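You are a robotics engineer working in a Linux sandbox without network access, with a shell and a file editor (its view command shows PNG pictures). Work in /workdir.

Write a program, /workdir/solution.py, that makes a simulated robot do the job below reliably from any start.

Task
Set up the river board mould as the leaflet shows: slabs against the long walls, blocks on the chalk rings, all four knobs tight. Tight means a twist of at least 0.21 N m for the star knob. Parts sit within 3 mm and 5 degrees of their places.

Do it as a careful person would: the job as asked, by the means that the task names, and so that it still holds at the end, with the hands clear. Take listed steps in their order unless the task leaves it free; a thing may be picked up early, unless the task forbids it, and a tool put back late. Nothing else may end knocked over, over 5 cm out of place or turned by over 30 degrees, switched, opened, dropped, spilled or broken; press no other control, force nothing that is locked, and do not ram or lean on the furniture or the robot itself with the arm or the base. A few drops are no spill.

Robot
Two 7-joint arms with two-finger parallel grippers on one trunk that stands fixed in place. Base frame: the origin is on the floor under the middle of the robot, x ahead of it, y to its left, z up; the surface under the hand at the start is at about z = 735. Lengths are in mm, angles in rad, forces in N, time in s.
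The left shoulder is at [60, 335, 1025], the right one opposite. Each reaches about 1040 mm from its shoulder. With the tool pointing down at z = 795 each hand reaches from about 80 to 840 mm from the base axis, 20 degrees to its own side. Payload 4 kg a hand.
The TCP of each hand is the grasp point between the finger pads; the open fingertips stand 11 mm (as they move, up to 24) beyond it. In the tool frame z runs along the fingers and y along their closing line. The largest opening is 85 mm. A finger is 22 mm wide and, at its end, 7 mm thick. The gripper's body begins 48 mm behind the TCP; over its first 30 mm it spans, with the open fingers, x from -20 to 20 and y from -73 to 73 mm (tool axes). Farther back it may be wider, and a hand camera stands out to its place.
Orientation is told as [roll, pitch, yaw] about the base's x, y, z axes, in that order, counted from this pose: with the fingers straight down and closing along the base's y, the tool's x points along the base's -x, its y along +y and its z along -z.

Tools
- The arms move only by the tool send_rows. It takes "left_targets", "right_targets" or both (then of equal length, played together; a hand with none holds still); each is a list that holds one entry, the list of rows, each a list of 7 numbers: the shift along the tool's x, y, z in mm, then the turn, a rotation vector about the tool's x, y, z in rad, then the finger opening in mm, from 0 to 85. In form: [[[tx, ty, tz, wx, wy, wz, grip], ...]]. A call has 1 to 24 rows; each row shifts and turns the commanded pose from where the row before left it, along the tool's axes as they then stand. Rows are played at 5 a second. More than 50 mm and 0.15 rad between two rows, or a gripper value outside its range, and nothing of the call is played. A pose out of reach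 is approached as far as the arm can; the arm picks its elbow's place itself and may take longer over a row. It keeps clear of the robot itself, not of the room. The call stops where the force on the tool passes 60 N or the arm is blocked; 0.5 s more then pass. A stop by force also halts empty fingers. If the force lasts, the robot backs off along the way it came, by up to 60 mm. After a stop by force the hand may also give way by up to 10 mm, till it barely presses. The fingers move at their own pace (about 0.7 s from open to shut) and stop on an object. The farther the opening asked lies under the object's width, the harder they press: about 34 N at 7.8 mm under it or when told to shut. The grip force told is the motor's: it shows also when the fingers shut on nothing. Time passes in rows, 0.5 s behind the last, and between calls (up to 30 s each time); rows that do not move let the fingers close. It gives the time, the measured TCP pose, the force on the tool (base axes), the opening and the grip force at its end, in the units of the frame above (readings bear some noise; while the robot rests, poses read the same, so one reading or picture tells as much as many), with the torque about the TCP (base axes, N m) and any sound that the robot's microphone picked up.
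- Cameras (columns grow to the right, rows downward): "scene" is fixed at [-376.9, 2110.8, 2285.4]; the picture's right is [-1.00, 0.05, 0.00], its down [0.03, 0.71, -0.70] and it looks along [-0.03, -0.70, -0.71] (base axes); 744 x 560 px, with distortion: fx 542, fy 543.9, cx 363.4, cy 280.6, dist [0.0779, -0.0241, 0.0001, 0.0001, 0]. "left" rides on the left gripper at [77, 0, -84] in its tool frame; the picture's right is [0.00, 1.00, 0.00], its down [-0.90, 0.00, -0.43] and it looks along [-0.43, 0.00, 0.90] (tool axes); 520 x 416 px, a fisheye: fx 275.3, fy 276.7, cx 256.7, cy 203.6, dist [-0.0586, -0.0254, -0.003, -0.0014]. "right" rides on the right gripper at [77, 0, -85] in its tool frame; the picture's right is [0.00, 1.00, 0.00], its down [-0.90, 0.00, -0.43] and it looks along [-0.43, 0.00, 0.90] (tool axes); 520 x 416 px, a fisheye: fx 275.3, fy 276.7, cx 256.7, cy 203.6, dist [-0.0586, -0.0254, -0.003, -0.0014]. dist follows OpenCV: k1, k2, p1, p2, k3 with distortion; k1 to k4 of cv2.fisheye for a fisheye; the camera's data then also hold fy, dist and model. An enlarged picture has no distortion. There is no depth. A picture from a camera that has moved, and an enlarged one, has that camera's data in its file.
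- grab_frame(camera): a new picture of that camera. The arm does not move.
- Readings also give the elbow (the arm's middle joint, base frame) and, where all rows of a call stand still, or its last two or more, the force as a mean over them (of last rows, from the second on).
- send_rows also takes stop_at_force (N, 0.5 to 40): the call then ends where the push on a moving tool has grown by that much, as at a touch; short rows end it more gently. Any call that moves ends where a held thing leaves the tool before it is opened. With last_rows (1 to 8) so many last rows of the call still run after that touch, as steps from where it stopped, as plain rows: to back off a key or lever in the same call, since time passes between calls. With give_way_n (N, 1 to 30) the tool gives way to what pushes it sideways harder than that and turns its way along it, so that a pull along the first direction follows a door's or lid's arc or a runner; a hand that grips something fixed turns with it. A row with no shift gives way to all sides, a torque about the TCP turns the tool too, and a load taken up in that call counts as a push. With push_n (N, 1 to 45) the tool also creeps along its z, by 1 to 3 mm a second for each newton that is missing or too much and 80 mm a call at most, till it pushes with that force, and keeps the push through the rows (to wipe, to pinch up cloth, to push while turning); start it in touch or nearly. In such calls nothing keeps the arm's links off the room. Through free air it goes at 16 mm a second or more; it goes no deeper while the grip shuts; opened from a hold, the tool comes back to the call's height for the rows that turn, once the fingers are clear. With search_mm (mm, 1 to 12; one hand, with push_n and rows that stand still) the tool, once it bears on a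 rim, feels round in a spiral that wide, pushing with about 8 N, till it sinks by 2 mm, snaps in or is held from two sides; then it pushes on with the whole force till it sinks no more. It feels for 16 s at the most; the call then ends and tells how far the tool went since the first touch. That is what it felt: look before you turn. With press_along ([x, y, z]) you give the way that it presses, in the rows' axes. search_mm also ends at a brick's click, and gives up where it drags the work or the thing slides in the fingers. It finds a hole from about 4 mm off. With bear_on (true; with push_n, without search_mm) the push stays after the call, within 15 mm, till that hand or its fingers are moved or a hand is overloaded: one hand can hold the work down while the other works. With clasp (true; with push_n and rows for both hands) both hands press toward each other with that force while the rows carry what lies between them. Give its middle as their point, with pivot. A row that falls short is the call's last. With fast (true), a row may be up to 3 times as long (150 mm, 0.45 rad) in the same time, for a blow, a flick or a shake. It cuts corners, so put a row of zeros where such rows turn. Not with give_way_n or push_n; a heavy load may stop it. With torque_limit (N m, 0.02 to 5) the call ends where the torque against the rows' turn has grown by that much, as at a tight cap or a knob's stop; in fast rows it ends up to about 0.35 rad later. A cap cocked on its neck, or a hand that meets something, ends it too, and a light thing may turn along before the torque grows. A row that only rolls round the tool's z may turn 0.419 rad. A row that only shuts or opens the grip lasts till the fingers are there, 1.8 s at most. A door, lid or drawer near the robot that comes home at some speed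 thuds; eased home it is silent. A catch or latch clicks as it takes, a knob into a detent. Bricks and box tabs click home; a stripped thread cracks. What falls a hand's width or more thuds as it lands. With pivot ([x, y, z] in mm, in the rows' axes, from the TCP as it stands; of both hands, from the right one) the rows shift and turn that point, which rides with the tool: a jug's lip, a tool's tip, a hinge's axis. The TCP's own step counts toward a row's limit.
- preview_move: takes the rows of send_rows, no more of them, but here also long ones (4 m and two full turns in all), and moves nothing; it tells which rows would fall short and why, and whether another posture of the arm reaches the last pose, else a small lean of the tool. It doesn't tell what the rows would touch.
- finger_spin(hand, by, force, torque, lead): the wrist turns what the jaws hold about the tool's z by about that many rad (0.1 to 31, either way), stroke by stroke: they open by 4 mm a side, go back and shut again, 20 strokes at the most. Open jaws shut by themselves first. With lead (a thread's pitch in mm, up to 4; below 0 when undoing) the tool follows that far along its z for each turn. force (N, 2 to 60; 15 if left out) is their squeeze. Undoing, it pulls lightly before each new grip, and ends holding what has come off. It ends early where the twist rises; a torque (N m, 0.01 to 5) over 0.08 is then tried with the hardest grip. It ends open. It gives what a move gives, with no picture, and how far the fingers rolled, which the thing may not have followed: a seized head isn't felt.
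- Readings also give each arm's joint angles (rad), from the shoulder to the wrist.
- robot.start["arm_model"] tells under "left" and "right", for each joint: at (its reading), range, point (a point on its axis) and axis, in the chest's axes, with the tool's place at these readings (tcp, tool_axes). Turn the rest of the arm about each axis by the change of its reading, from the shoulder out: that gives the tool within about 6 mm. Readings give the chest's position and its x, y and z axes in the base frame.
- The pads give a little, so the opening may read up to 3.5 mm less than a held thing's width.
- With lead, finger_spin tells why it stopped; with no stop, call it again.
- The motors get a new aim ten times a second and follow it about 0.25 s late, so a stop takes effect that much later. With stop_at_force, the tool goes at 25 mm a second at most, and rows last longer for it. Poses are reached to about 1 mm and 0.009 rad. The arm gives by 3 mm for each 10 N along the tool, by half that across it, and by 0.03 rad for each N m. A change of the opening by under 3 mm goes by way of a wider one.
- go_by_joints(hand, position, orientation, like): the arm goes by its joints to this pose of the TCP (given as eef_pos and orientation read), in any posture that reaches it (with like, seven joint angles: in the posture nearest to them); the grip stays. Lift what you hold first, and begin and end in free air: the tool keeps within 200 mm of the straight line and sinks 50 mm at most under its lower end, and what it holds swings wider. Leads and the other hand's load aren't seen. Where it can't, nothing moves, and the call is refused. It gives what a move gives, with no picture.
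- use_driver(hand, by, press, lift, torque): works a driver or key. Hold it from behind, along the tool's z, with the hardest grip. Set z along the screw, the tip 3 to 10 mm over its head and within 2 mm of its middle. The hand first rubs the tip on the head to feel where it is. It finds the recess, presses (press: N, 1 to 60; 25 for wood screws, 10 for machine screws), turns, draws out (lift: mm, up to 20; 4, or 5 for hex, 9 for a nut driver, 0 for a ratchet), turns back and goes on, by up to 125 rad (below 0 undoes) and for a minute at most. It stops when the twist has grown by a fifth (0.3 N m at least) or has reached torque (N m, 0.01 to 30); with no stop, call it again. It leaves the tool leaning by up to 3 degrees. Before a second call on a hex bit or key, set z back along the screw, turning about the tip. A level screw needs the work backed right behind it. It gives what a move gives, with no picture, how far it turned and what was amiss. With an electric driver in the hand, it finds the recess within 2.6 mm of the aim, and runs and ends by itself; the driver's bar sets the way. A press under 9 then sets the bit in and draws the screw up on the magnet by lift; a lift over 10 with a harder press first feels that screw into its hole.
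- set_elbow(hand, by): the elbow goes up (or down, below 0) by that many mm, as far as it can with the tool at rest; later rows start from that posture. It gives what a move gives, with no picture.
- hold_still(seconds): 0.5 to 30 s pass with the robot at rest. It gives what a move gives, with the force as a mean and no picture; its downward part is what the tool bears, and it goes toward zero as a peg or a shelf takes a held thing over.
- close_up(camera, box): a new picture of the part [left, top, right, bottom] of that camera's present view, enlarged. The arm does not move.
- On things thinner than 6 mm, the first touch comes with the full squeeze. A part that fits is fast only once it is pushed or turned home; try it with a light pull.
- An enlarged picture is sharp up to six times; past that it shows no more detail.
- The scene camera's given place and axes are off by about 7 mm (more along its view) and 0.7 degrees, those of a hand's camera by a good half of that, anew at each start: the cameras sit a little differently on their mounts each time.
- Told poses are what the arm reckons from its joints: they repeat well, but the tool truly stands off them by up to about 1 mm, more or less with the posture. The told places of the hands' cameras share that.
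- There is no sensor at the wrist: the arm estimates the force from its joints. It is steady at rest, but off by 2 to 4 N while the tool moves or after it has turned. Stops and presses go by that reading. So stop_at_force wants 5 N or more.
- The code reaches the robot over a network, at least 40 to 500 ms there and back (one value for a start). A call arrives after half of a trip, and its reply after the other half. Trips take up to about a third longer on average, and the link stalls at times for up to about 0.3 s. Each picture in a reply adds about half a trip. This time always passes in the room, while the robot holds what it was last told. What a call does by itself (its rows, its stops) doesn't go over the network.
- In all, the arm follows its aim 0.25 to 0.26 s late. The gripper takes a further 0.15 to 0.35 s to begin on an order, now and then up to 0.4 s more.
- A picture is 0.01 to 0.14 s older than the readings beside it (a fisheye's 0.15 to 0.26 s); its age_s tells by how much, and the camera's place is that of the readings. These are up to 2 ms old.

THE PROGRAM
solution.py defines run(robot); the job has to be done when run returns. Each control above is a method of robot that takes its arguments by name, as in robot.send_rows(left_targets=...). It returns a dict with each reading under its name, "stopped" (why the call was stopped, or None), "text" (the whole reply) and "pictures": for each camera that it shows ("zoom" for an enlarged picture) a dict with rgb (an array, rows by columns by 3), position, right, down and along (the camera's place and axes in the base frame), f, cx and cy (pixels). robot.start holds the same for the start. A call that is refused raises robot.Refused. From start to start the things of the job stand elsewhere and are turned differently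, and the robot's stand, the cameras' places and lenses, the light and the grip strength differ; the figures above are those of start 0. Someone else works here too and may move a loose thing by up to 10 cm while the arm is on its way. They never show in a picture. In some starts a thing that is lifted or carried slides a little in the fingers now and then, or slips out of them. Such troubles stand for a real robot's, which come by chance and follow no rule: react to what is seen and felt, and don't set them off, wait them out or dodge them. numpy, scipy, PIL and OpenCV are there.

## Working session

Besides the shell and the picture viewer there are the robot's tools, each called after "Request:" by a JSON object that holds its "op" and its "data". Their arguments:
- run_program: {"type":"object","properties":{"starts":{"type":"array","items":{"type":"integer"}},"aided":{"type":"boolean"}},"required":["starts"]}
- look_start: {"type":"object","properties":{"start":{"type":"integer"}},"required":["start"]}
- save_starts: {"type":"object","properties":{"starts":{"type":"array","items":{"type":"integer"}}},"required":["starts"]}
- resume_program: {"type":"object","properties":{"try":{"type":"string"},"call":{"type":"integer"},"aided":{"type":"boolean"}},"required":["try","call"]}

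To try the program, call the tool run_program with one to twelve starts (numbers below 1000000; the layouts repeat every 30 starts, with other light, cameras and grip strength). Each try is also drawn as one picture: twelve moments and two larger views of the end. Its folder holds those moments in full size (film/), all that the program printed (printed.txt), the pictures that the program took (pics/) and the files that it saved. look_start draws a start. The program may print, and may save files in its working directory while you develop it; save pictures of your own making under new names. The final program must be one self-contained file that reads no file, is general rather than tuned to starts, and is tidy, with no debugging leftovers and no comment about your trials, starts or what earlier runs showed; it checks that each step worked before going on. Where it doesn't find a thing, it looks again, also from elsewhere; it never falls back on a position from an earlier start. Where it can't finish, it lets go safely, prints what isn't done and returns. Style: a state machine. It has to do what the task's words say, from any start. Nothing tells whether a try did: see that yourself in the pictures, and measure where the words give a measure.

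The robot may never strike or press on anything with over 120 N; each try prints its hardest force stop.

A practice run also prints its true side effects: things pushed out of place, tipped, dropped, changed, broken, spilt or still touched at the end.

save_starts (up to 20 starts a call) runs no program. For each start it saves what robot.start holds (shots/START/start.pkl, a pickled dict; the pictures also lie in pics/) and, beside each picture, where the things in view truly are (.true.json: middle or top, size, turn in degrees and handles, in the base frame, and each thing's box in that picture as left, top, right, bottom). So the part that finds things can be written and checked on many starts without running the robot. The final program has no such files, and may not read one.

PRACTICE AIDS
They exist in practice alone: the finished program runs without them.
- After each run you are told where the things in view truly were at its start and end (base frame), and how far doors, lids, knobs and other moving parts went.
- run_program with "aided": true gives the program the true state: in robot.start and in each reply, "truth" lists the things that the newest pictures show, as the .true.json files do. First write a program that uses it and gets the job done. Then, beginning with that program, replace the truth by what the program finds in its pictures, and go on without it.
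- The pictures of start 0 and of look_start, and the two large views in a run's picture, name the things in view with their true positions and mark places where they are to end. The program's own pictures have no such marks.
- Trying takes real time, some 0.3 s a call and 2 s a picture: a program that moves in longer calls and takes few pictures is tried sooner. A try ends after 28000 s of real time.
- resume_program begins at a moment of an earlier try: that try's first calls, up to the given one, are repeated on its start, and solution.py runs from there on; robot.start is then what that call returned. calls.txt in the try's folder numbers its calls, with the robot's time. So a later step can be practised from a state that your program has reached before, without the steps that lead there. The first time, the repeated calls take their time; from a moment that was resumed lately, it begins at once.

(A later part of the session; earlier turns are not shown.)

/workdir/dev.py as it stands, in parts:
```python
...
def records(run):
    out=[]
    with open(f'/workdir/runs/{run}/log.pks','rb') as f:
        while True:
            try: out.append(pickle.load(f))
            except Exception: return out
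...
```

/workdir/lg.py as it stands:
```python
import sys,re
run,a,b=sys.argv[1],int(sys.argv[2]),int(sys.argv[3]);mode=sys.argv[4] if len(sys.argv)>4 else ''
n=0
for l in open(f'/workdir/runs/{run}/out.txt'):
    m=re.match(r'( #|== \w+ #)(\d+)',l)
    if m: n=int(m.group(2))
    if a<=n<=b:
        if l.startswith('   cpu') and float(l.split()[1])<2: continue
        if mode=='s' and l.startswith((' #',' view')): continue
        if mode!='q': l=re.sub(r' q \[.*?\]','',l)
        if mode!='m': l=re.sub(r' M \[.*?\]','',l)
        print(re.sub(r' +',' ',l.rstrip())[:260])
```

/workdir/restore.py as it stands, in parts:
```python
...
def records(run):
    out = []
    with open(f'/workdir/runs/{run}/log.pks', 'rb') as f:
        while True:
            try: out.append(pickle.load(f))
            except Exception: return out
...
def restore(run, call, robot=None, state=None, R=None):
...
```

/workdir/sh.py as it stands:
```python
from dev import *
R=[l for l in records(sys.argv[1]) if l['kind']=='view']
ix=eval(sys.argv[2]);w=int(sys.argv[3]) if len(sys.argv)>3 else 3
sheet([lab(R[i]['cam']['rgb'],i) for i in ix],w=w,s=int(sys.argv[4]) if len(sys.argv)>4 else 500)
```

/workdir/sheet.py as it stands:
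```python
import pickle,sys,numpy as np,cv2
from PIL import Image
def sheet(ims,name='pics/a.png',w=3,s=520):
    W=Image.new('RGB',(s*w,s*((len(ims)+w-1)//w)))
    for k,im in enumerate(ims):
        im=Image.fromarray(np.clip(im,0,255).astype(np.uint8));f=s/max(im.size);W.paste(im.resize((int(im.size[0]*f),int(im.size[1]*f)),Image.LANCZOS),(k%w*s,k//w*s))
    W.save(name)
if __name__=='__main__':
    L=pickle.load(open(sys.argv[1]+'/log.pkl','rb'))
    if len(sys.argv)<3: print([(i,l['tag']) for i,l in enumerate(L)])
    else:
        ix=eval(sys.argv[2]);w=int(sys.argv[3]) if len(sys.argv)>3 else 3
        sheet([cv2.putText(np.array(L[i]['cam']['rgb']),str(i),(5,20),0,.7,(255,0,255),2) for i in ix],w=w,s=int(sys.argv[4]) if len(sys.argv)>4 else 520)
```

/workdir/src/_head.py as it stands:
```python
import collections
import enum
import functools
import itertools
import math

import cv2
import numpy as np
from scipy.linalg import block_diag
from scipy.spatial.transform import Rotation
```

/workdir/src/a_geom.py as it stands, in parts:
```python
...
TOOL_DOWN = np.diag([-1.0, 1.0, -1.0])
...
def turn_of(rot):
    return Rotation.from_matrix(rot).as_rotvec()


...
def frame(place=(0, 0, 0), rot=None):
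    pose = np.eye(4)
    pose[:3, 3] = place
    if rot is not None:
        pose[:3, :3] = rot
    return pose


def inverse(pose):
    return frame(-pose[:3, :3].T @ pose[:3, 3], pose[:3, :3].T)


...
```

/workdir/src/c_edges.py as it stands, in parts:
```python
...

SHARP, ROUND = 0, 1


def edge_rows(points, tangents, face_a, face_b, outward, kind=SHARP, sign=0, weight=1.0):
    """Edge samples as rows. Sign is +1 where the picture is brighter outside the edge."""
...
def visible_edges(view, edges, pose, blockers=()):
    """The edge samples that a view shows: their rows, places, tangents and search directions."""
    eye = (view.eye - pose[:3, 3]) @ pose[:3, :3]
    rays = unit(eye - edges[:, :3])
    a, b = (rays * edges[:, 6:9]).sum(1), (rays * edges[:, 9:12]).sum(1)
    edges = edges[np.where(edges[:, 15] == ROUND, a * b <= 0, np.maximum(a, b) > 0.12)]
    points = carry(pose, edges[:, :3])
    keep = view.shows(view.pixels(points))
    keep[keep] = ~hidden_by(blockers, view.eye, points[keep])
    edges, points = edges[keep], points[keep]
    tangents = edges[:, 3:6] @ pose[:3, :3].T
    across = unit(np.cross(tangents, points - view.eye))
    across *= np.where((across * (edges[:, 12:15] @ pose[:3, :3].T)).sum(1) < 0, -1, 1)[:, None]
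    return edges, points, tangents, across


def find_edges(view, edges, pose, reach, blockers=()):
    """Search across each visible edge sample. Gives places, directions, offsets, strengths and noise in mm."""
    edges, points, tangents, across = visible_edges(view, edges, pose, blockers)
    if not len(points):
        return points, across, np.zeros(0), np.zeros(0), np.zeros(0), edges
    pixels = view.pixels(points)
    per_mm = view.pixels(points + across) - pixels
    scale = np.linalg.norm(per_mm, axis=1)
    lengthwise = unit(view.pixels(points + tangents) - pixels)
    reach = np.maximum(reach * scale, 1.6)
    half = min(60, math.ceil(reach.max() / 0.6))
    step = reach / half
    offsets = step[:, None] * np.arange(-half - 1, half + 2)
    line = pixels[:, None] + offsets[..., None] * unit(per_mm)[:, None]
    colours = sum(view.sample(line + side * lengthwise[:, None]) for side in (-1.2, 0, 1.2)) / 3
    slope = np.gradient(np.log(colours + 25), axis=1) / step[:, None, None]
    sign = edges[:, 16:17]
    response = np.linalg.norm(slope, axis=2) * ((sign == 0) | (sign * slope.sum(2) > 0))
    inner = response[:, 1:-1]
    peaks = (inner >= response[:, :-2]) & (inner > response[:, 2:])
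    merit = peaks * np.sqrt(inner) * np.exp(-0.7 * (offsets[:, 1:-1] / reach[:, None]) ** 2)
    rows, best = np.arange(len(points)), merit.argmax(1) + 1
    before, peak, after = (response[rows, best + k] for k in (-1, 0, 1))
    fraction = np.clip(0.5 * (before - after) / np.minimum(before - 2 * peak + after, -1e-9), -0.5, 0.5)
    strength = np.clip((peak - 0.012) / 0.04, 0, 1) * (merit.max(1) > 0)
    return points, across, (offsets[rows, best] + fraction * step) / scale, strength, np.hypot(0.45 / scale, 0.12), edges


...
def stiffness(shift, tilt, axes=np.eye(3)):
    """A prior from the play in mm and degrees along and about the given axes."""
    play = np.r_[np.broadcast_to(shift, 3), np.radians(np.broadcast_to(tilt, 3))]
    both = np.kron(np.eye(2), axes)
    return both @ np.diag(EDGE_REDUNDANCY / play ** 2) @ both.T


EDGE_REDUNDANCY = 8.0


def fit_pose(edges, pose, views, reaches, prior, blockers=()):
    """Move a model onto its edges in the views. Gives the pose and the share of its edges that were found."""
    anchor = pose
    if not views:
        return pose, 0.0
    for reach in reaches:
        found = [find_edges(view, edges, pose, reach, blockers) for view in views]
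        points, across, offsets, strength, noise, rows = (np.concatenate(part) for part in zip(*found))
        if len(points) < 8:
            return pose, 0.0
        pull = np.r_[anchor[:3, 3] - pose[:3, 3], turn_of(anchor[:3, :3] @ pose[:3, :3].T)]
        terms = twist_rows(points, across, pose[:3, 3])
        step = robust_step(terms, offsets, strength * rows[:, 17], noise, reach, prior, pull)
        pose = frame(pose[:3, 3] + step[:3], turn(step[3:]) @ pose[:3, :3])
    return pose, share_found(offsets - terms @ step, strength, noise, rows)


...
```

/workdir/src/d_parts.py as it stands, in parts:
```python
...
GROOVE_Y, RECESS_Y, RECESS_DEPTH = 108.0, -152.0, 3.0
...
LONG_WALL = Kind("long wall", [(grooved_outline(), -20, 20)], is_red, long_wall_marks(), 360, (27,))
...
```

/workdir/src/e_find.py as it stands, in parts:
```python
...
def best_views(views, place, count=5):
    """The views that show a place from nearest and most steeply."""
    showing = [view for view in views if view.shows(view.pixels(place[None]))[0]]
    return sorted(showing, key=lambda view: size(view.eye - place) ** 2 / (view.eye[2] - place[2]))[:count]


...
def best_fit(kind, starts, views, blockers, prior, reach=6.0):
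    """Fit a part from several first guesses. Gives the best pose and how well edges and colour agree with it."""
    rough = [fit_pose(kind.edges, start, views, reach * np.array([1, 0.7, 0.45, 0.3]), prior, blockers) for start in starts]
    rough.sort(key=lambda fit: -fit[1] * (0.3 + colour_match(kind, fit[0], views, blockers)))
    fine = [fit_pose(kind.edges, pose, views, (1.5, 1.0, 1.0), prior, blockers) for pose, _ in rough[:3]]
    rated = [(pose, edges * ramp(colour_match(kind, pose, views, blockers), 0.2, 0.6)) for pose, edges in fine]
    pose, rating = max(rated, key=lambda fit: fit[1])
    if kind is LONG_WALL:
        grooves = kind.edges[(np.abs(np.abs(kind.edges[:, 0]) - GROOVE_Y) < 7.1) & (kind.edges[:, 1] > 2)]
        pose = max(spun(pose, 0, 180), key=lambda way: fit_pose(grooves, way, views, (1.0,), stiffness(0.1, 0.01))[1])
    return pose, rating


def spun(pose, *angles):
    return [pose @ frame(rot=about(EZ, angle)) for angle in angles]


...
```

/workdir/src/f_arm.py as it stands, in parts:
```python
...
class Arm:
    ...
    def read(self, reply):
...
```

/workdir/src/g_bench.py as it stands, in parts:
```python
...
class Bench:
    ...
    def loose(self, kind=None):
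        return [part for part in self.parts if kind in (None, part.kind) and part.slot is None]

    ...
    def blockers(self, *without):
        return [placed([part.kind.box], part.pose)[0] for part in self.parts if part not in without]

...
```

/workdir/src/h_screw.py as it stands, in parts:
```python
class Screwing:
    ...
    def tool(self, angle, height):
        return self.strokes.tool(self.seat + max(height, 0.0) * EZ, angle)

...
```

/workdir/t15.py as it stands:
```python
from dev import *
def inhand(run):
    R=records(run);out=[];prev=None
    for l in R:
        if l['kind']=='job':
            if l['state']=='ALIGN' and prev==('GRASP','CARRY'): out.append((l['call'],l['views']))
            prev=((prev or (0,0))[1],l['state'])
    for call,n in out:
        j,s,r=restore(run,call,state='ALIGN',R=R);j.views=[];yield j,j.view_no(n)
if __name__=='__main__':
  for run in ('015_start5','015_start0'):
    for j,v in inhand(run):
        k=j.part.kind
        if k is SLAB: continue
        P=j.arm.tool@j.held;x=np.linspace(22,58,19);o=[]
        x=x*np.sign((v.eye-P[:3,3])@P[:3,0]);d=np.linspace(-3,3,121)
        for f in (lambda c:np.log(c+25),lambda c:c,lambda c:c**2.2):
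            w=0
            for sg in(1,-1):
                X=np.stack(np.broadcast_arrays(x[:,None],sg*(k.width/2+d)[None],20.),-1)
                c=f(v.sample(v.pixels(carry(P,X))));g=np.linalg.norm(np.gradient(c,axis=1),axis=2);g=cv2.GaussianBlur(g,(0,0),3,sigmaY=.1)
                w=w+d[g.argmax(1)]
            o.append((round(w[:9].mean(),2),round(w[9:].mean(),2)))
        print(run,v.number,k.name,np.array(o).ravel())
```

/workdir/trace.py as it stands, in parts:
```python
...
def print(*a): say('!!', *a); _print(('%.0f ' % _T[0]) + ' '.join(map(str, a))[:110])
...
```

```bash
cd /workdir; python lg.py 015_start0 207 270 | cut -c1-170 | grep -v "settle"; python - <<'E'
from dev import *
R=records('015_start0');print([(l['call'],l['number']) for l in R if l['kind']=='view' and 205<l['call']<272])
E
```

```text
 #207 386.9 go<rise r [581.1, -163.7, 875.5] [-0.005, 0.005, 3.14] F [-1.7, -0.1, -1.1] gap 24.1 0.0
 short wall [ 0.75 -108.39 19.16] yaw -179.8 up [ 0.51 -0.02 100. ] r0.97 None | plate [580.67 -54.85 769. ] yaw -0.3 up [
== CHECK #207 t 387
 view 61 look_at<check r fisheye
 short wall [ 1.66 -108.46 19.13] yaw -179.9 up [ 0.58 -0.02 100. ] r0.80 right short wall | plate [580.67 -54.85 769. ] yaw -0.3 up [
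== CHOOSE #208 t 387
 plan slab [ 558.55 -283.69 764. ] yaw -0.3 up [ 0. 0. 100.] r0.68 right cost 0.7 hold [ 0. 1.15 18.62] lean 0 open 48/64/54 near slab
== APPROACH #208 t 387
 #209 391.3 go<travel r [558.2, -282.4, 830.0] [-0.005, -0.003, 3.135] F [-2.1, -1.6, 2.4] gap 64.1 0.0
 view 62 look_at<relocate r fisheye
 plan slab [ 560.2 -282.54 764. ] yaw -0.3 up [ -0. -0. 100.] r0.77 right cost 0.6 hold [ 0. 1.15 18.62] lean 0 open 48/60/54 near slab
== GRASP #210 t 391
 #211 393.3 go<grasp r [559.9, -281.2, 831.5] [-0.005, -0.003, 3.135] F [-2.6, -1.2, 1.4] gap 60.8 0.1
 #215 399.6 grasp<<module> r [560.1, -281.5, 782.1] [0.001, -0.003, -3.14] F [0.6, -0.3, 0.3] gap 60.8 0.0
 #216 400.9 grip<grasp r [560.0, -281.6, 782.4] [-0.005, -0.002, -3.14] F [0.3, -0.4, 0.1] gap 47.5 33.7
 #217 402.6 go<grasp r [560.1, -281.8, 813.1] [-0.007, -0.003, -3.14] F [0.2, -0.1, -1.9] gap 47.5 34.0
 slab [ -19.43 -227.78 -5.04] yaw 0.0 up [ -0.01 -0.02 100. ] r0.77 None | plate [580.67 -54.85 769. ] yaw -0.3 up [
== CARRY #217 t 403
 #218 407.5 go<travel r [560.8, -54.9, 880.3] [-0.002, -0.005, 1.573] F [1.6, -3.3, -1.1] gap 47.5 34.1
 slab [ -19.43 -227.78 -5.04] yaw 0.0 up [ -0.01 -0.02 100. ] r0.77 None | plate [580.67 -54.85 769. ] yaw -0.3 up [
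== ALIGN #218 t 408
 view 63 align<<module> r fisheye
 held shift [ 0.1 -0.19 -0.99] turn [-0.03 -0.26 0.18] r0.84
 #220 410.0 go<align r [561.1, -54.9, 844.4] [0.0, 0.004, 1.573] F [1.4, -0.9, -2.0] gap 47.5 34.2
 view 64 align<<module> r fisheye
 held shift [0.07 0.2 0.1 ] turn [0.05 0.47 0.09] r0.84
 slab [-20.67 -0.44 57.67] yaw -89.8 up [ -0.06 0.75 100. ] r0.84 None | plate [580.61 -54.82 769. ] yaw -0.3 up [
== INSERT #224 t 414
 #225 417.3 sink<insert r [563.4, -54.1, 798.5] [0.0, 0.0, 1.571] F [0.4, -1.6, 6.1] gap 47.5 33.8
 slab [-20.67 -0.44 57.67] yaw -89.8 up [ -0.06 0.75 100. ] r0.84 None | plate [580.61 -54.82 769. ] yaw -0.3 up [
== RELEASE #225 t 417
 #226 419.0 grip<release r [563.4, -54.0, 798.5] [-0.002, 0.0, 1.571] F [1.1, -1.2, 1.5] gap 54.7 0.1
 #227 421.4 go<rise r [562.5, -54.2, 870.5] [0.005, -0.002, 1.571] F [-0.5, -1.0, 0.0] gap 54.7 0.0
 slab [-18.37 0.45 11.77] yaw -90.0 up [ -0.05 0.35 100. ] r0.84 None | plate [580.61 -54.82 769. ] yaw -0.3 up [
== CHECK #227 t 421
 view 65 look_at<check r fisheye
 slab [-17.61 0.79 12.12] yaw -90.3 up [ 0.08 0.09 100. ] r0.76 None | plate [580.61 -54.82 769. ] yaw -0.3 up [
== CHOOSE #228 t 421
 plan slab [563. -53.93 781.12] yaw -90.6 up [ 0.09 0.1 100. ] r0.76 right cost 0.6 hold [ 0. 1.15 18.62] lean 0 open 48/60/54 near slab
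== SLIDE #228 t 421
 #229 424.8 go<travel r [542.0, -21.8, 831.1] [0.005, -0.002, 1.571] F [1.8, -0.4, 0.4] gap 82.8 0.0
 #233 430.9 slide<<module> r [541.2, -22.7, 798.2] [-0.004, -0.005, 1.564] F [-0.6, 0.7, 1.3] gap 82.8 0.1
 #234 432.6 go<slide r [531.9, -22.3, 798.5] [-0.004, -0.005, 1.564] F [0.8, 0.6, -0.4] gap 82.8 0.1
 #235 434.6 grip<slide r [532.3, -22.3, 799.5] [-0.005, -0.005, 1.566] F [-0.6, 1.5, 3.5] gap 56.5 10.1
 #236 435.9 grip<slide r [531.8, -22.6, 798.4] [-0.003, -0.004, 1.566] F [0.1, -1.1, 0.0] gap 64.1 0.0
 #237 438.2 go<rise r [532.5, -23.1, 868.4] [-0.003, -0.003, 1.564] F [-1.2, -0.7, 1.4] gap 64.1 0.0
 slab [-37. 0.79 11. ] yaw -90.0 up [ 0. 0. 100.] r0.76 None | plate [580.61 -54.82 769. ] yaw -0.3 up [
== CHECK #237 t 438
 view 66 look_at<check r fisheye
 slab [-37.53 -1.1 11.07] yaw -90.3 up [ 0.05 -0.25 100. ] r0.83 near slab | plate [580.61 -54.82 769. ] yaw -0.3 up [
== CHOOSE #238 t 438
 plan slab [ 560.36 -363.2 764. ] yaw -0.3 up [ -0. -0. 100.] r0.65 right cost 6.5 hold [-77.97 -3.75 25.83] lean 10 open 38/54/42 far slab
== APPROACH #238 t 438
 #239 444.1 go<travel r [481.4, -366.5, 833.1] [0.002, 0.174, 3.133] F [-0.6, 1.5, 2.0] gap 55.1 0.0
 view 67 look_at<relocate r fisheye
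 plan slab [ 560.52 -362.7 763.99] yaw -0.3 up [ -0. -0. 100.] r0.78 right cost 6.0 hold [-77.97 -3.75 25.83] lean 10 open 38/54/42 far slab
== GRASP #240 t 444
 #241 445.6 go<grasp r [481.5, -366.6, 833.3] [0.002, 0.174, 3.133] F [-0.8, 1.6, 2.1] gap 55.1 0.0
 #245 451.7 grasp<<module> r [482.1, -366.2, 790.0] [0.0, 0.173, 3.133] F [-0.8, -1.4, 0.8] gap 55.1 0.0
 #246 453.0 grip<grasp r [482.3, -366.3, 790.4] [0.0, 0.174, 3.131] F [-0.5, -2.2, 0.8] gap 38.9 33.8
 #247 454.7 go<grasp r [482.2, -365.9, 819.9] [0.002, 0.176, 3.133] F [-1.1, -0.8, -1.3] gap 38.9 33.8
 slab [ -18.48 -307.98 -5.06] yaw -0.0 up [ -0.01 -0.02 100. ] r0.78 None | plate [580.61 -54.82 769. ] yaw -0.3 up [
== CARRY #247 t 455
 #248 459.7 go<travel r [603.3, -133.0, 887.3] [0.003, 0.175, -1.578] F [0.7, -2.4, -1.8] gap 38.9 34.0
 slab [ -18.48 -307.98 -5.06] yaw -0.0 up [ -0.01 -0.02 100. ] r0.78 None | plate [580.61 -54.82 769. ] yaw -0.3 up [
== ALIGN #248 t 460
 view 68 align<<module> r fisheye
 held shift [ 0.32 -0.6 0.12] turn [-0.16 0.76 0.03] r0.87
 #250 462.1 go<align r [604.1, -133.0, 853.6] [0.004, 0.159, -1.578] F [-0.4, -0.7, -0.2] gap 38.9 33.7
 view 69 align<<module> r fisheye
 held shift [ 0.12 0.02 -0.28] turn [ 0.03 0.27 -0.02] r0.86
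 slab [19.35 0.21 57.78] yaw 89.9 up [ -0.62 -0.25 100. ] r0.86 None | plate [581.13 -55.08 769. ] yaw -0.4 up [
== INSERT #254 t 466
 #255 469.4 sink<insert r [605.1, -133.1, 806.0] [-0.002, 0.166, -1.573] F [0.7, 0.6, 2.4] gap 38.9 34.2
 slab [19.35 0.21 57.78] yaw 89.9 up [ -0.62 -0.25 100. ] r0.86 None | plate [581.13 -55.08 769. ] yaw -0.4 up [
== RELEASE #255 t 469
 #256 471.1 grip<release r [604.7, -133.1, 804.1] [-0.002, 0.157, -1.573] F [-0.3, -0.5, -1.0] gap 42.8 0.0
 #257 473.4 go<rise r [605.2, -132.8, 872.9] [-0.002, 0.157, -1.573] F [0.7, -0.2, -0.3] gap 42.8 0.1
 slab [19.73 0.28 10.75] yaw 90.3 up [ -0.03 -0.95 100. ] r0.86 None | plate [581.13 -55.08 769. ] yaw -0.4 up [
== CHECK #257 t 473
 view 70 look_at<check r fisheye
 slab [19.34 0.27 11.07] yaw 90.2 up [ 0. -1.38 99.99] r0.81 None | plate [581.13 -55.08 769. ] yaw -0.4 up [
== CHOOSE #258 t 473
 plan slab [600.47 -54.95 780.06] yaw 89.8 up [ 0. -1.36 99.99] r0.81 right cost 6.0 hold [-77.97 -3.75 25.83] lean 10 open 38/54/42 far slab
== SLIDE #258 t 473
 #259 477.0 go<travel r [622.2, -94.9, 832.9] [-0.005, -0.002, -1.574] F [1.1, -0.3, 0.3] gap 78.8 0.1
 #263 483.1 slide<<module> r [621.5, -95.5, 799.1] [-0.003, 0.005, -1.58] F [0.7, 1.7, 1.7] gap 78.8 0.1
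 #264 484.6 go<slide r [629.5, -95.9, 798.9] [-0.003, 0.005, -1.58] F [-0.2, 1.1, 0.3] gap 78.8 0.1
 #265 490.3 grip<slide r [629.6, -95.4, 799.8] [-0.005, -0.003, -1.576] F [-0.3, 1.4, 4.0] gap 56.2 16.6
 #266 491.6 grip<slide r [629.6, -95.2, 798.5] [-0.005, -0.003, -1.576] F [0.5, 1.9, 0.3] gap 61.6 0.0
 #267 494.0 go<rise r [630.1, -95.9, 868.2] [-0.003, -0.003, -1.576] F [0.7, 1.2, -0.5] gap 61.6 0.1
 slab [19.34 0.27 11.07] yaw 90.2 up [ 0. -1.38 99.99] r0.81 None | plate [581.13 -55.08 769. ] yaw -0.4 up [
== CHECK #267 t 494
 view 71 look_at<check r fisheye
 view 72 look_at<relocate r fisheye
 slab [19.34 0.27 11.07] yaw 90.2 up [ 0. -1.38 99.99] r0.81 None | plate [581.13 -55.08 769. ] yaw -0.4 up [
== SEARCH #269 t 494
 #270 498.5 go<travel r [620.6, -89.9, 959.2] [-0.007, 0.0, -1.045] F [2.6, -0.5, -0.1] gap 85.3 0.1
 view 73 look_from<search r fisheye
[(208, 61), (210, 62), (219, 63), (221, 64), (228, 65), (238, 66), (240, 67), (249, 68), (251, 69), (258, 70), (268, 71), (269, 72), (271, 73)]
```

```bash
cd /workdir; python - <<'E'
def sub(p,a,b):
    p='/workdir/'+p;s=open(p).read();assert s.count(a)==1,(p,a,s.count(a));open(p,'w').write(s.replace(a,b))
open('/workdir/ed.py','w').write('''def sub(p,a,b):
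    p='/workdir/'+p;s=open(p).read();assert s.count(a)==1,(p,a[:60],s.count(a));open(p,'w').write(s.replace(a,b))
def between(p,a,b,new):
    p='/workdir/'+p;s=open(p).read();assert s.count(a)==1,(p,a[:60],s.count(a));i=s.index(a);j=s.index(b,i+1) if b else len(s);open(p,'w').write(s[:i]+new+s[j:])
''')
sub('src/c_edges.py','''    before, peak, after = (response[rows, best + k] for k in (-1, 0, 1))
    fraction = np.clip(0.5 * (before - after) / np.minimum(before - 2 * peak + after, -1e-9), -0.5, 0.5)
    strength = np.clip((peak - 0.012) / 0.04, 0, 1) * (merit.max(1) > 0)
    return points, across, (offsets[rows, best] + fraction * step) / scale, strength, np.hypot(0.45 / scale, 0.12), edges
''','''    strength = np.clip((response[rows, best] - 0.012) / 0.04, 0, 1) * (merit.max(1) > 0)
    found = offsets[rows, best] + step * crest_near(np.linalg.norm(np.gradient(colours, axis=1), axis=2), best)
    return points, across, found / scale, strength, np.hypot(0.45 / scale, 0.12), edges


def crest_near(profiles, index):
    """How far from an index, to a fraction, each profile has its nearest crest."""
    rows = np.arange(len(profiles))
    around = np.clip(index[:, None] + np.arange(-1, 2), 1, profiles.shape[1] - 2)
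    top = around[rows, profiles[rows[:, None], around].argmax(1)]
    before, peak, after = (profiles[rows, top + k] for k in (-1, 0, 1))
    return top - index + np.clip(0.5 * (before - after) / np.minimum(before - 2 * peak + after, -1e-9), -0.7, 0.7)
''')
sub('src/e_find.py','''    pose, rating = max(rated, key=lambda fit: fit[1])
    if kind is LONG_WALL:
        grooves = kind.edges[(np.abs(np.abs(kind.edges[:, 0]) - GROOVE_Y) < 7.1) & (kind.edges[:, 1] > 2)]
        pose = max(spun(pose, 0, 180), key=lambda way: fit_pose(grooves, way, views, (1.0,), stiffness(0.1, 0.01))[1])
    return pose, rating
''','''    return max(rated, key=lambda fit: fit[1])


def groove_evidence(wall, views):
    """How much better the views show a long wall's grooves on the side where this pose has them than on the other."""
    edges = LONG_WALL.edges
    grooves = edges[(np.abs(np.abs(edges[:, 0]) - GROOVE_Y) < 7.1) & (np.abs(edges[:, 1] - 5) < 2.9) & (edges[:, 2] > 19.9)]
    this, other = (fit_pose(grooves, way, views, (1.5, 1.0), stiffness(0.3, 0.01))[1] for way in spun(wall, 0, 180))
    return this - other
''')
E
cat > t16.py <<'E'
from t15 import *
for run in ('015_start5','015_start0'):
    R=records(run);prev=None
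    for l in R:
        if l['kind']=='job' and l['state'] in('GRASP','CHOOSE','INSERT') and l['call']<95:
            j,s,r=restore(run,l['call'],state=l['state'],R=R)
            if j.part is None:
                for w in j.bench.loose(LONG_WALL): print('survey',groove_evidence(w.pose,best_views(j.views,w.place,4)),[round(groove_evidence(w.pose,[v]),2) for v in best_views(j.views,w.place,4)])
            elif j.part.kind is LONG_WALL: print(run,l['state'],l['views']-1,round(groove_evidence(j.part.pose,[j.view_no(l['views']-1)]),2))
    for j,v in inhand(run):
        k=j.part.kind;P=j.arm.tool@j.held;T=j.arm.tool
        o=[]
        for pr in (stiffness([3,1,.2],[.5,.2,.7],T[:3,:3]),stiffness([6,1,6],[.5,10,.7],T[:3,:3])):
            Q,q=best_fit(k,[P],[v],j.bench.blockers(j.part),pr,4.0)
            Q2,q=best_fit(k,[Q],[v],j.bench.blockers(j.part),pr,4.0) if o else (Q,q)
            o+=[(Q2[:3,3]-P[:3,3])@T[:3,:3],np.degrees(turn_of(Q2[:3,:3]@P[:3,:3].T))@T[:3,:3],round(q,2)]
        print(v.number,k.name,*o)
E
python t16.py
```

```text
survey 0.6105041904625239 [0.7, 0.52, 0.0, 0.5]
survey 0.656702885683919 [0.76, 0.7, 0.56, 0.67]
015_start5 GRASP 24 0.78
015_start5 INSERT 28 0.0
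015_start5 CHOOSE 29 0.77
015_start5 GRASP 30 0.78
015_start5 INSERT 33 0.0
015_start5 CHOOSE 34 -0.45
25 long wall [0.36 0.4  0.04] [ 0.05 -0.05  0.42] 0.97 [0.27 0.39 0.11] [ 0.03 -0.19  0.43] 0.97
31 long wall [-0.32 -0.16  0.01] [-0.02 -0.    0.36] 0.96 [-0.06 -0.17  1.27] [-0.03  0.97  0.36] 0.98
36 short wall [-1.48 -0.7   0.03] [-0.26 -0.02  0.19] 0.98 [-1.69 -0.85 -0.39] [-0.22 -2.32  0.35] 0.97
55 short wall [-1.   -0.65  0.03] [-0.16 -0.05  0.09] 0.98 [-1.02 -0.8  -1.42] [-0.11 -2.7   0.22] 0.99
78 short wall [-1.88 -0.63  0.01] [-0.1  -0.01  0.15] 0.99 [-2.03 -0.69 -2.12] [-0.11 -3.16  0.2 ] 0.99
84 short wall [-0.09 -0.72  0.02] [-0.22 -0.01  0.24] 0.99 [ 0.29 -0.8  -0.87] [-0.09 -1.63  0.24] 0.99
97 short wall [-1.23 -0.63  0.02] [-0.35 -0.01  0.38] 0.98 [-1.29 -0.69 -0.34] [-0.17 -2.25  0.39] 0.96
109 short wall [-0.26 -0.43  0.01] [-0.12 -0.01  0.15] 0.99 [-0.46 -0.5  -1.52] [-0.08 -2.84  0.19] 0.97
119 short wall [-1.04 -0.63  0.04] [-0.26 -0.05  0.26] 0.96 [-0.64 -0.68  0.11] [-0.12 -1.41  0.24] 0.99
131 short wall [-0.57 -0.92  0.02] [-0.29 -0.01  0.14] 0.99 [-0.94 -1.03 -1.66] [-0.18 -3.25  0.2 ] 0.96
142 short wall [-1.06 -0.55  0.  ] [-0.23  0.01  0.2 ] 0.96 [-0.83 -0.67 -1.89] [-0.18 -1.98  0.25] 0.99
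survey 0.5870749809039024 [0.59, 0.38, 0.68, 0.51]
survey 0.6521835732409152 [0.87, 0.66, 0.32, 0.73]
015_start0 GRASP 24 0.0
015_start0 INSERT 26 0.0
015_start0 CHOOSE 27 0.46
015_start0 GRASP 28 0.73
015_start0 INSERT 30 0.0
015_start0 CHOOSE 31 0.55
25 long wall [-1.22 -0.2  -0.09] [-0.02  0.11  0.52] 0.93 [-0.74 -0.2  -0.63] [-0.02  0.8   0.54] 0.96
29 long wall [ 1.09  0.02 -0.06] [ 0.   -0.09  0.23] 0.91 [ 1.08  0.02 -0.  ] [-0.01 -0.29  0.22] 0.91
33 short wall [0.04 0.64 0.02] [ 0.06 -0.02  0.57] 0.98 [0.07 0.5  1.47] [0.05 0.38 0.75] 0.99
37 short wall [-1.97 -0.17  0.02] [-0.01 -0.   -0.14] 0.87 [-1.34 -0.5   3.17] [-0.04 -1.6   0.18] 0.99
59 short wall [-0.66 -0.18 -0.02] [-0.03  0.04  0.06] 0.87 [-0.57 -0.43 -5.42] [-0.05 -1.29  0.25] 0.97
63 slab [ 0.14 -0.23 -0.29] [-0.03  0.19  0.34] 0.9 [ 0.17 -0.33 -0.81] [0.1  0.05 0.4 ] 0.93
68 slab [ 0.44 -0.55  0.01] [-0.03  0.04 -0.  ] 0.94 [ 0.4  -0.55 -0.06] [-0.06  0.48 -0.02] 0.94
```

```bash
cd /workdir; python - <<'E'
from ed import *
sub('src/c_edges.py','''    across *= np.where((across * (edges[:, 12:15] @ pose[:3, :3].T)).sum(1) < 0, -1, 1)[:, None]
    return edges, points, tangents, across
''','''    across *= np.where((across * (edges[:, 12:15] @ pose[:3, :3].T)).sum(1) < 0, -1, 1)[:, None]
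    return edges, points - across * rounding(edges, eye, across @ pose[:3, :3])[:, None], tangents, across


def rounding(edges, eye, across):
    """How far inward each edge shows because it is slightly rounded, as a contour or between two faces in view."""
    a, b = edges[:, 6:9], edges[:, 9:12]
    corner = ((a + b) * across).sum(1)
    contour = ((eye - edges[:, :3]) * a).sum(1) * ((eye - edges[:, :3]) * b).sum(1) < 0
    return EDGE_RADIUS * ((a * b).sum(1) < 0.5) * np.where(contour, corner - 1, 0.29 * corner)
''')
sub('src/c_edges.py','SHARP, ROUND = 0, 1\n','SHARP, ROUND = 0, 1\nEDGE_RADIUS = 0.8\nEDGE_REDUNDANCY = 8.0\n')
sub('src/c_edges.py','EDGE_REDUNDANCY = 8.0\n\n\ndef fit_pose','def fit_pose')
E
cat > t16.py <<'E'
from t15 import *
import dev
def inhand2(run):
    R=records(run);J=[l for l in R if l['kind']=='job']
    for a,b,c in zip(J,J[1:],J[2:]):
        if (a['state'],b['state'],c['state'])==('GRASP','CARRY','ALIGN'):
            j,s,r=restore(run,c['call'],state='ALIGN',R=R);j.views=[]
            line=[l for l in open(f'runs/{run}/out.txt') if l.startswith(' #%d '%(b['call']-1))][0]
            import re;p,o=[eval(x) for x in re.findall(r'\[.*?\]',line)[:2]]
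            T=frame(p,Rotation.from_euler('xyz',o).as_matrix()@TOOL_DOWN)
            yield j,j.view_no(c['views']),inverse(T)@j.part.pose
D=[x for run in ('015_start5','015_start0') for x in inhand2(run)]
for r in (0,0.8,1.5):
    dev.EDGE_RADIUS=r;print(r)
    for j,v,H in D:
        k=j.part.kind;T=j.arm.tool;P=T@H
        o=[]
        for pr in (stiffness([3,1,.2],[.5,.2,.7],T[:3,:3]),stiffness([6,1,6],[.5,10,.7],T[:3,:3])):
            Q,q=best_fit(k,[P],[v],j.bench.blockers(j.part),pr,4.0)
            Q2,q=best_fit(k,[Q],[v],j.bench.blockers(j.part),pr,4.0) if o else (Q,q)
            o+=[((Q2[:3,3]-P[:3,3])@T[:3,:3])[[0,2]],(np.degrees(turn_of(Q2[:3,:3]@P[:3,:3].T))@T[:3,:3])[1].round(1)]
        print(v.number,k.name[:5],o[0][0].round(1),o[2].round(1),o[3],end=' | ')
    print()
E
python t16.py
```

```text
0
25 long  0.3 [-0.2 -0.9] -1.2 | 31 long  -0.6 [-0.5  1.5] 0.8 | 36 short -0.8 [-0.8 -0.9] -2.2 | 55 short -1.1 [-0.8 -0.6] -1.8 | 78 short -1.2 [-1.4 -2. ] -3.2 | 84 short -0.3 [ 0.  -0.5] -1.8 | 97 short -1.1 [-1.2 -0.1] -2.2 | 109 short -0.7 [-1.  -1.3] -3.2 | 119 short -1.6 [-1.1  0.1] -0.9 | 131 short -0.8 [-1.3 -1.5] -3.4 | 142 short -1.2 [-1.3 -1.6] -2.8 | 25 long  -0.7 [-0.5  0.8] 0.7 | 29 long  0.6 [ 0.6 -0.6] -0.1 | 33 short 0.1 [0.2 0.7] 0.3 | 37 short -2.4 [-1.9  2.9] -2.9 | 59 short -0.3 [-0.8 -6.1] -2.9 | 63 slab -0.1 [-0.1 -0.6] -0.1 | 68 slab 0.2 [ 0.3 -0.6] 0.4 | 
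0.8
25 long  0.3 [-0.2 -2. ] -1.7 | 31 long  -0.6 [-0.2  1.4] 1.2 | 36 short -0.1 [-0.4 -1.4] -2.1 | 55 short -0.7 [-0.6 -1.7] -2.3 | 78 short -0.5 [-0.7 -1.2] -1.9 | 84 short 0.7 [ 0.5 -0.7] -1.1 | 97 short -0.7 [-0.4 -0.8] -1.4 | 109 short -0.3 [-0.  -1.6] -1.9 | 119 short -1.3 [-1.  -1.3] -1.5 | 131 short -0.4 [-0.5 -2.2] -2.7 | 142 short -0.4 [-0.9 -1.5] -2.1 | 25 long  -0.7 [-0.3  0.2] 0.8 | 29 long  0.6 [ 0.7 -0.8] 0.2 | 33 short 0.3 [0.6 0. ] 0.5 | 37 short -1.5 [-1.2  2.9] -1.9 | 59 short 0.1 [ 0.8 -3.5] 0.8 | 63 slab -0.0 [ 0.  -0.8] 0.1 | 68 slab 0.2 [ 0.3 -0.9] 0.3 | 
1.5
25 long  0.4 [ 0.5 -0.4] 0.2 | 31 long  -0.6 [0.  1.2] 1.6 | 36 short 0.5 [ 0.4 -0.7] -0.6 | 55 short 0.2 [-0.3 -1.9] -1.9 | 78 short 0.1 [-0.4 -2.2] -2.0 | 84 short 1.1 [ 0.8 -1.4] -1.2 | 97 short 0.2 [-0.1 -0.8] -1.1 | 109 short 0.6 [ 0.2 -1.9] -1.7 | 119 short -0.3 [-0.6 -1.3] -1.1 | 131 short 0.5 [-0.2 -2.2] -2.3 | 142 short 0.2 [-0.2 -1.5] -1.2 | 25 long  -0.6 [-0.2 -0.5] 0.7 | 29 long  -0.1 [ 0.7 -1.1] 0.6 | 33 short 0.5 [ 0.8 -0.6] 0.5 | 37 short -0.9 [-1.   2.2] -2.0 | 59 short 1.2 [ 1.4 -3.7] 1.4 | 63 slab -0.0 [ 0.1 -0.9] 0.2 | 68 slab 0.2 [ 0.4 -1.1] 0.1 | 
```

```bash
cd /workdir; python lg.py 015_start0 104 133 | cut -c1-150 | grep -v "settle\|view"; python lg.py 015_start0 190 205 | cut -c1-150 | grep -v "settle\|view"; python sh.py 015_start0 "[33,37,59]" 3 600
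```

```text
== CHOOSE #104 t 214
 plan short wall [438.01 223.32 772.99] yaw -0.5 up [ 0. -0. 100.] r0.71 right cost 1.5 hold [ 0. 0. 17.3] lean 0 open 12/28/24 right short wall
== APPROACH #104 t 214
 #105 219.2 go<travel l [478.0, 469.9, 999.0] [-0.005, 0.007, 1.573] F [-1.0, 0.9, -0.3] gap 24.1 0.0
 #106 225.7 go<travel r [437.4, 223.0, 834.9] [0.0, 0.002, -0.005] F [1.5, -0.3, -0.3] gap 28.1 0.1
 #107 226.7 go<travel r [436.9, 222.8, 835.3] [0.0, 0.002, -0.005] F [1.6, -0.3, -0.7] gap 28.1 0.0
 plan short wall [439.55 222.64 772.99] yaw -0.7 up [ -0. -0. 100.] r0.70 right cost 0.6 hold [ 0. 0. 17.3] lean 0 open 12/28/24 right short wall
== GRASP #108 t 227
 #109 228.0 go<grasp r [439.0, 221.7, 834.7] [0.0, 0.002, -0.014] F [1.3, -0.3, -0.7] gap 28.1 0.1
 #113 234.3 grasp<<module> r [439.8, 222.5, 789.6] [0.0, -0.007, -0.005] F [-1.6, 0.5, 0.3] gap 28.1 0.1
 #114 235.8 grip<grasp r [439.7, 222.7, 790.0] [0.0, -0.009, -0.005] F [-1.5, 0.7, 0.3] gap 11.9 33.3
 #115 237.5 go<grasp r [440.2, 223.0, 820.4] [0.0, -0.009, -0.005] F [-0.9, 1.1, -3.2] gap 11.9 33.6
 short wall [-141.93 277.11 4.03] yaw -0.2 up [ -0.01 -0.01 100. ] r0.70 None | plate [579.09 -55.68 769. ] yaw -0.5 up [
== CARRY #115 t 238
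 #116 243.1 go<travel r [563.9, -119.8, 887.7] [0.0, 0.004, -2.785] F [-6.2, 3.8, -1.4] gap 11.9 33.4
 #117 245.4 go<travel r [580.2, -163.6, 888.0] [-0.003, 0.005, -3.142] F [-5.1, 4.2, -2.7] gap 11.9 33.5
 short wall [-141.93 277.11 4.03] yaw -0.2 up [ -0.01 -0.01 100. ] r0.70 None | plate [579.09 -55.68 769. ] yaw -0.5 up [
== ALIGN #117 t 245
 held shift [-2.69 -0.11 3.07] turn [-0.04 -4.37 -0.34] r0.92
 #119 247.7 go<align r [580.1, -164.3, 856.0] [0.0, 0.077, 3.135] F [-6.3, 4.0, -0.4] gap 11.9 34.4
 held shift [-0.13 -0.05 4.35] turn [-0.04 -1.63 0.1 ] r0.91
 #121 249.5 go<align r [579.0, -163.6, 859.8] [0.001, 0.107, 3.135] F [-5.8, 2.3, -3.2] gap 11.9 33.4
 held shift [-0.6 -0.24 0.41] turn [-0.12 -1.8 -0.07] r0.88
 #123 251.3 go<align r [578.5, -164.2, 860.6] [0.004, 0.133, 3.134] F [-5.4, 3.1, -2.5] gap 11.9 33.7
 held shift [-0.06 0.08 -0.63] turn [ 0.01 -1.77 0.21] r0.88
 #125 253.0 go<align r [578.6, -164.0, 859.9] [0.0, 0.164, 3.134] F [-4.1, 3.3, -2.6] gap 11.9 33.7
!! ALIGN: the short wall could not be lined up
 short wall [ -2.26 -109.06 66.84] yaw 179.8 up [ 3.39 0.67 99.94] r0.88 None | plate [580.93 -54.94 769. ] yaw -0.2 up [
== RECOVER #125 t 253
 #126 254.8 go<recover r [578.3, -163.7, 895.1] [0.0, 0.164, 3.134] F [-5.3, 3.6, -3.3] gap 11.9 34.2
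 short wall [ -2.26 -109.06 66.84] yaw 179.8 up [ 3.39 0.67 99.94] r0.88 None | plate [580.93 -54.94 769. ] yaw -0.2 up [
== CARRY #126 t 255
 #127 257.7 go<travel r [577.1, -164.7, 904.6] [0.002, 0.005, 3.135] F [-4.1, 3.4, -2.0] gap 11.9 33.5
 short wall [ -2.26 -109.06 66.84] yaw 179.8 up [ 3.39 0.67 99.94] r0.88 None | plate [580.93 -54.94 769. ] yaw -0.2 up [
== ALIGN #127 t 258
 held shift [-0.56 -0.02 -2.3 ] turn [ 0. -1.08 -0.05] r0.88
 #129 260.3 go<align r [578.9, -164.2, 857.5] [0.0, 0.185, 3.135] F [-4.4, 4.1, -1.6] gap 11.9 34.2
 held shift [-1.14 0.1 0.26] turn [ 0.1 -0.88 -0.23] r0.89
 short wall [ -2.24 -109.19 65.45] yaw -179.6 up [ 1.61 0.19 99.99] r0.89 None | plate [580.85 -54.8 769. ] yaw -0.4 up [
== INSERT #131 t 262
 #132 264.3 sink<insert r [580.3, -163.4, 840.4] [-0.002, 0.211, 3.133] F [-0.6, 0.9, -1.0] gap 11.9 33.9 stopped in row 9 (right hand): the force on 
!! INSERT: the short wall did not go down
 short wall [ -2.24 -109.19 65.45] yaw -179.6 up [ 1.61 0.19 99.99] r0.89 None | plate [580.85 -54.8 769. ] yaw -0.4 up [
== RECOVER #132 t 264
 #133 266.4 go<recover r [580.1, -163.8, 893.6] [-0.002, 0.203, 3.133] F [0.0, 1.7, -2.6] gap 11.9 34.2
 short wall [ -2.24 -109.19 65.45] yaw -179.6 up [ 1.61 0.19 99.99] r0.89 None | plate [580.85 -54.8 769. ] yaw -0.4 up [
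== CARRY #133 t 266
== CHOOSE #190 t 356
 plan short wall [418.41 105.52 771.44] yaw -179.6 up [ 0.44 -0.14 100. ] r0.78 right cost 0.7 hold [ 0. 0. 17.3] lean 0 open 12/28/24 right short wal
== APPROACH #190 t 356
 #191 360.3 go<travel r [418.6, 105.4, 836.3] [-0.009, -0.005, -3.135] F [-1.4, -0.7, -0.3] gap 28.1 0.2
 plan short wall [418.42 105.1 768.98] yaw -180.0 up [ 3.41 0.83 99.94] r0.86 right cost 0.6 hold [ 0. 0. 17.3] lean 0 open 12/28/24 right short wall
== GRASP #192 t 360
 #193 361.7 go<grasp r [419.0, 105.2, 837.0] [0.004, -0.038, 3.138] F [-1.1, -1.0, -1.8] gap 28.1 0.1
 #197 368.2 grasp<<module> r [419.4, 104.3, 785.3] [0.011, -0.033, 3.137] F [0.0, 0.0, 0.1] gap 28.1 0.1
 #198 369.8 grip<grasp r [419.3, 104.3, 785.5] [0.009, -0.033, 3.137] F [0.5, 0.1, 0.6] gap 11.9 33.8
 #199 371.5 go<grasp r [419.6, 104.8, 816.2] [0.009, -0.033, 3.137] F [0.2, 0.0, -1.5] gap 11.9 33.5
 short wall [-163.14 159.04 -0.01] yaw -179.7 up [ 3.4 0.83 99.94] r0.86 None | plate [580.78 -54.74 769. ] yaw -0.3 up [
== CARRY #199 t 372
 #200 375.6 go<travel r [579.7, -165.1, 886.3] [0.004, 0.002, 3.142] F [-0.1, 1.6, -1.1] gap 11.9 33.2
 short wall [-163.14 159.04 -0.01] yaw -179.7 up [ 3.4 0.83 99.94] r0.86 None | plate [580.78 -54.74 769. ] yaw -0.3 up [
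== ALIGN #200 t 376
 held shift [-0.89 -0.31 -2.13] turn [-0.21 -0.73 0.12] r0.95
 #202 378.2 go<align r [581.1, -163.8, 850.4] [-0.005, 0.012, 3.141] F [0.1, 0.8, -1.9] gap 11.9 33.9
 held shift [ 0.11 -0.07 0.25] turn [-0.08 0.44 -0.04] r0.97
 short wall [ 0.33 -108.49 65.96] yaw -179.9 up [ -0.69 -0.02 100. ] r0.97 None | plate [580.67 -54.85 769. ] yaw -0.3 up [
== INSERT #204 t 380
 #205 383.2 sink<insert r [581.7, -163.7, 803.6] [-0.005, 0.0, 3.142] F [0.0, 0.2, 2.9] gap 11.9 34.1
 short wall [ 0.33 -108.49 65.96] yaw -179.9 up [ -0.69 -0.02 100. ] r0.97 None | plate [580.67 -54.85 769. ] yaw -0.3 up [
== RELEASE #205 t 383
```

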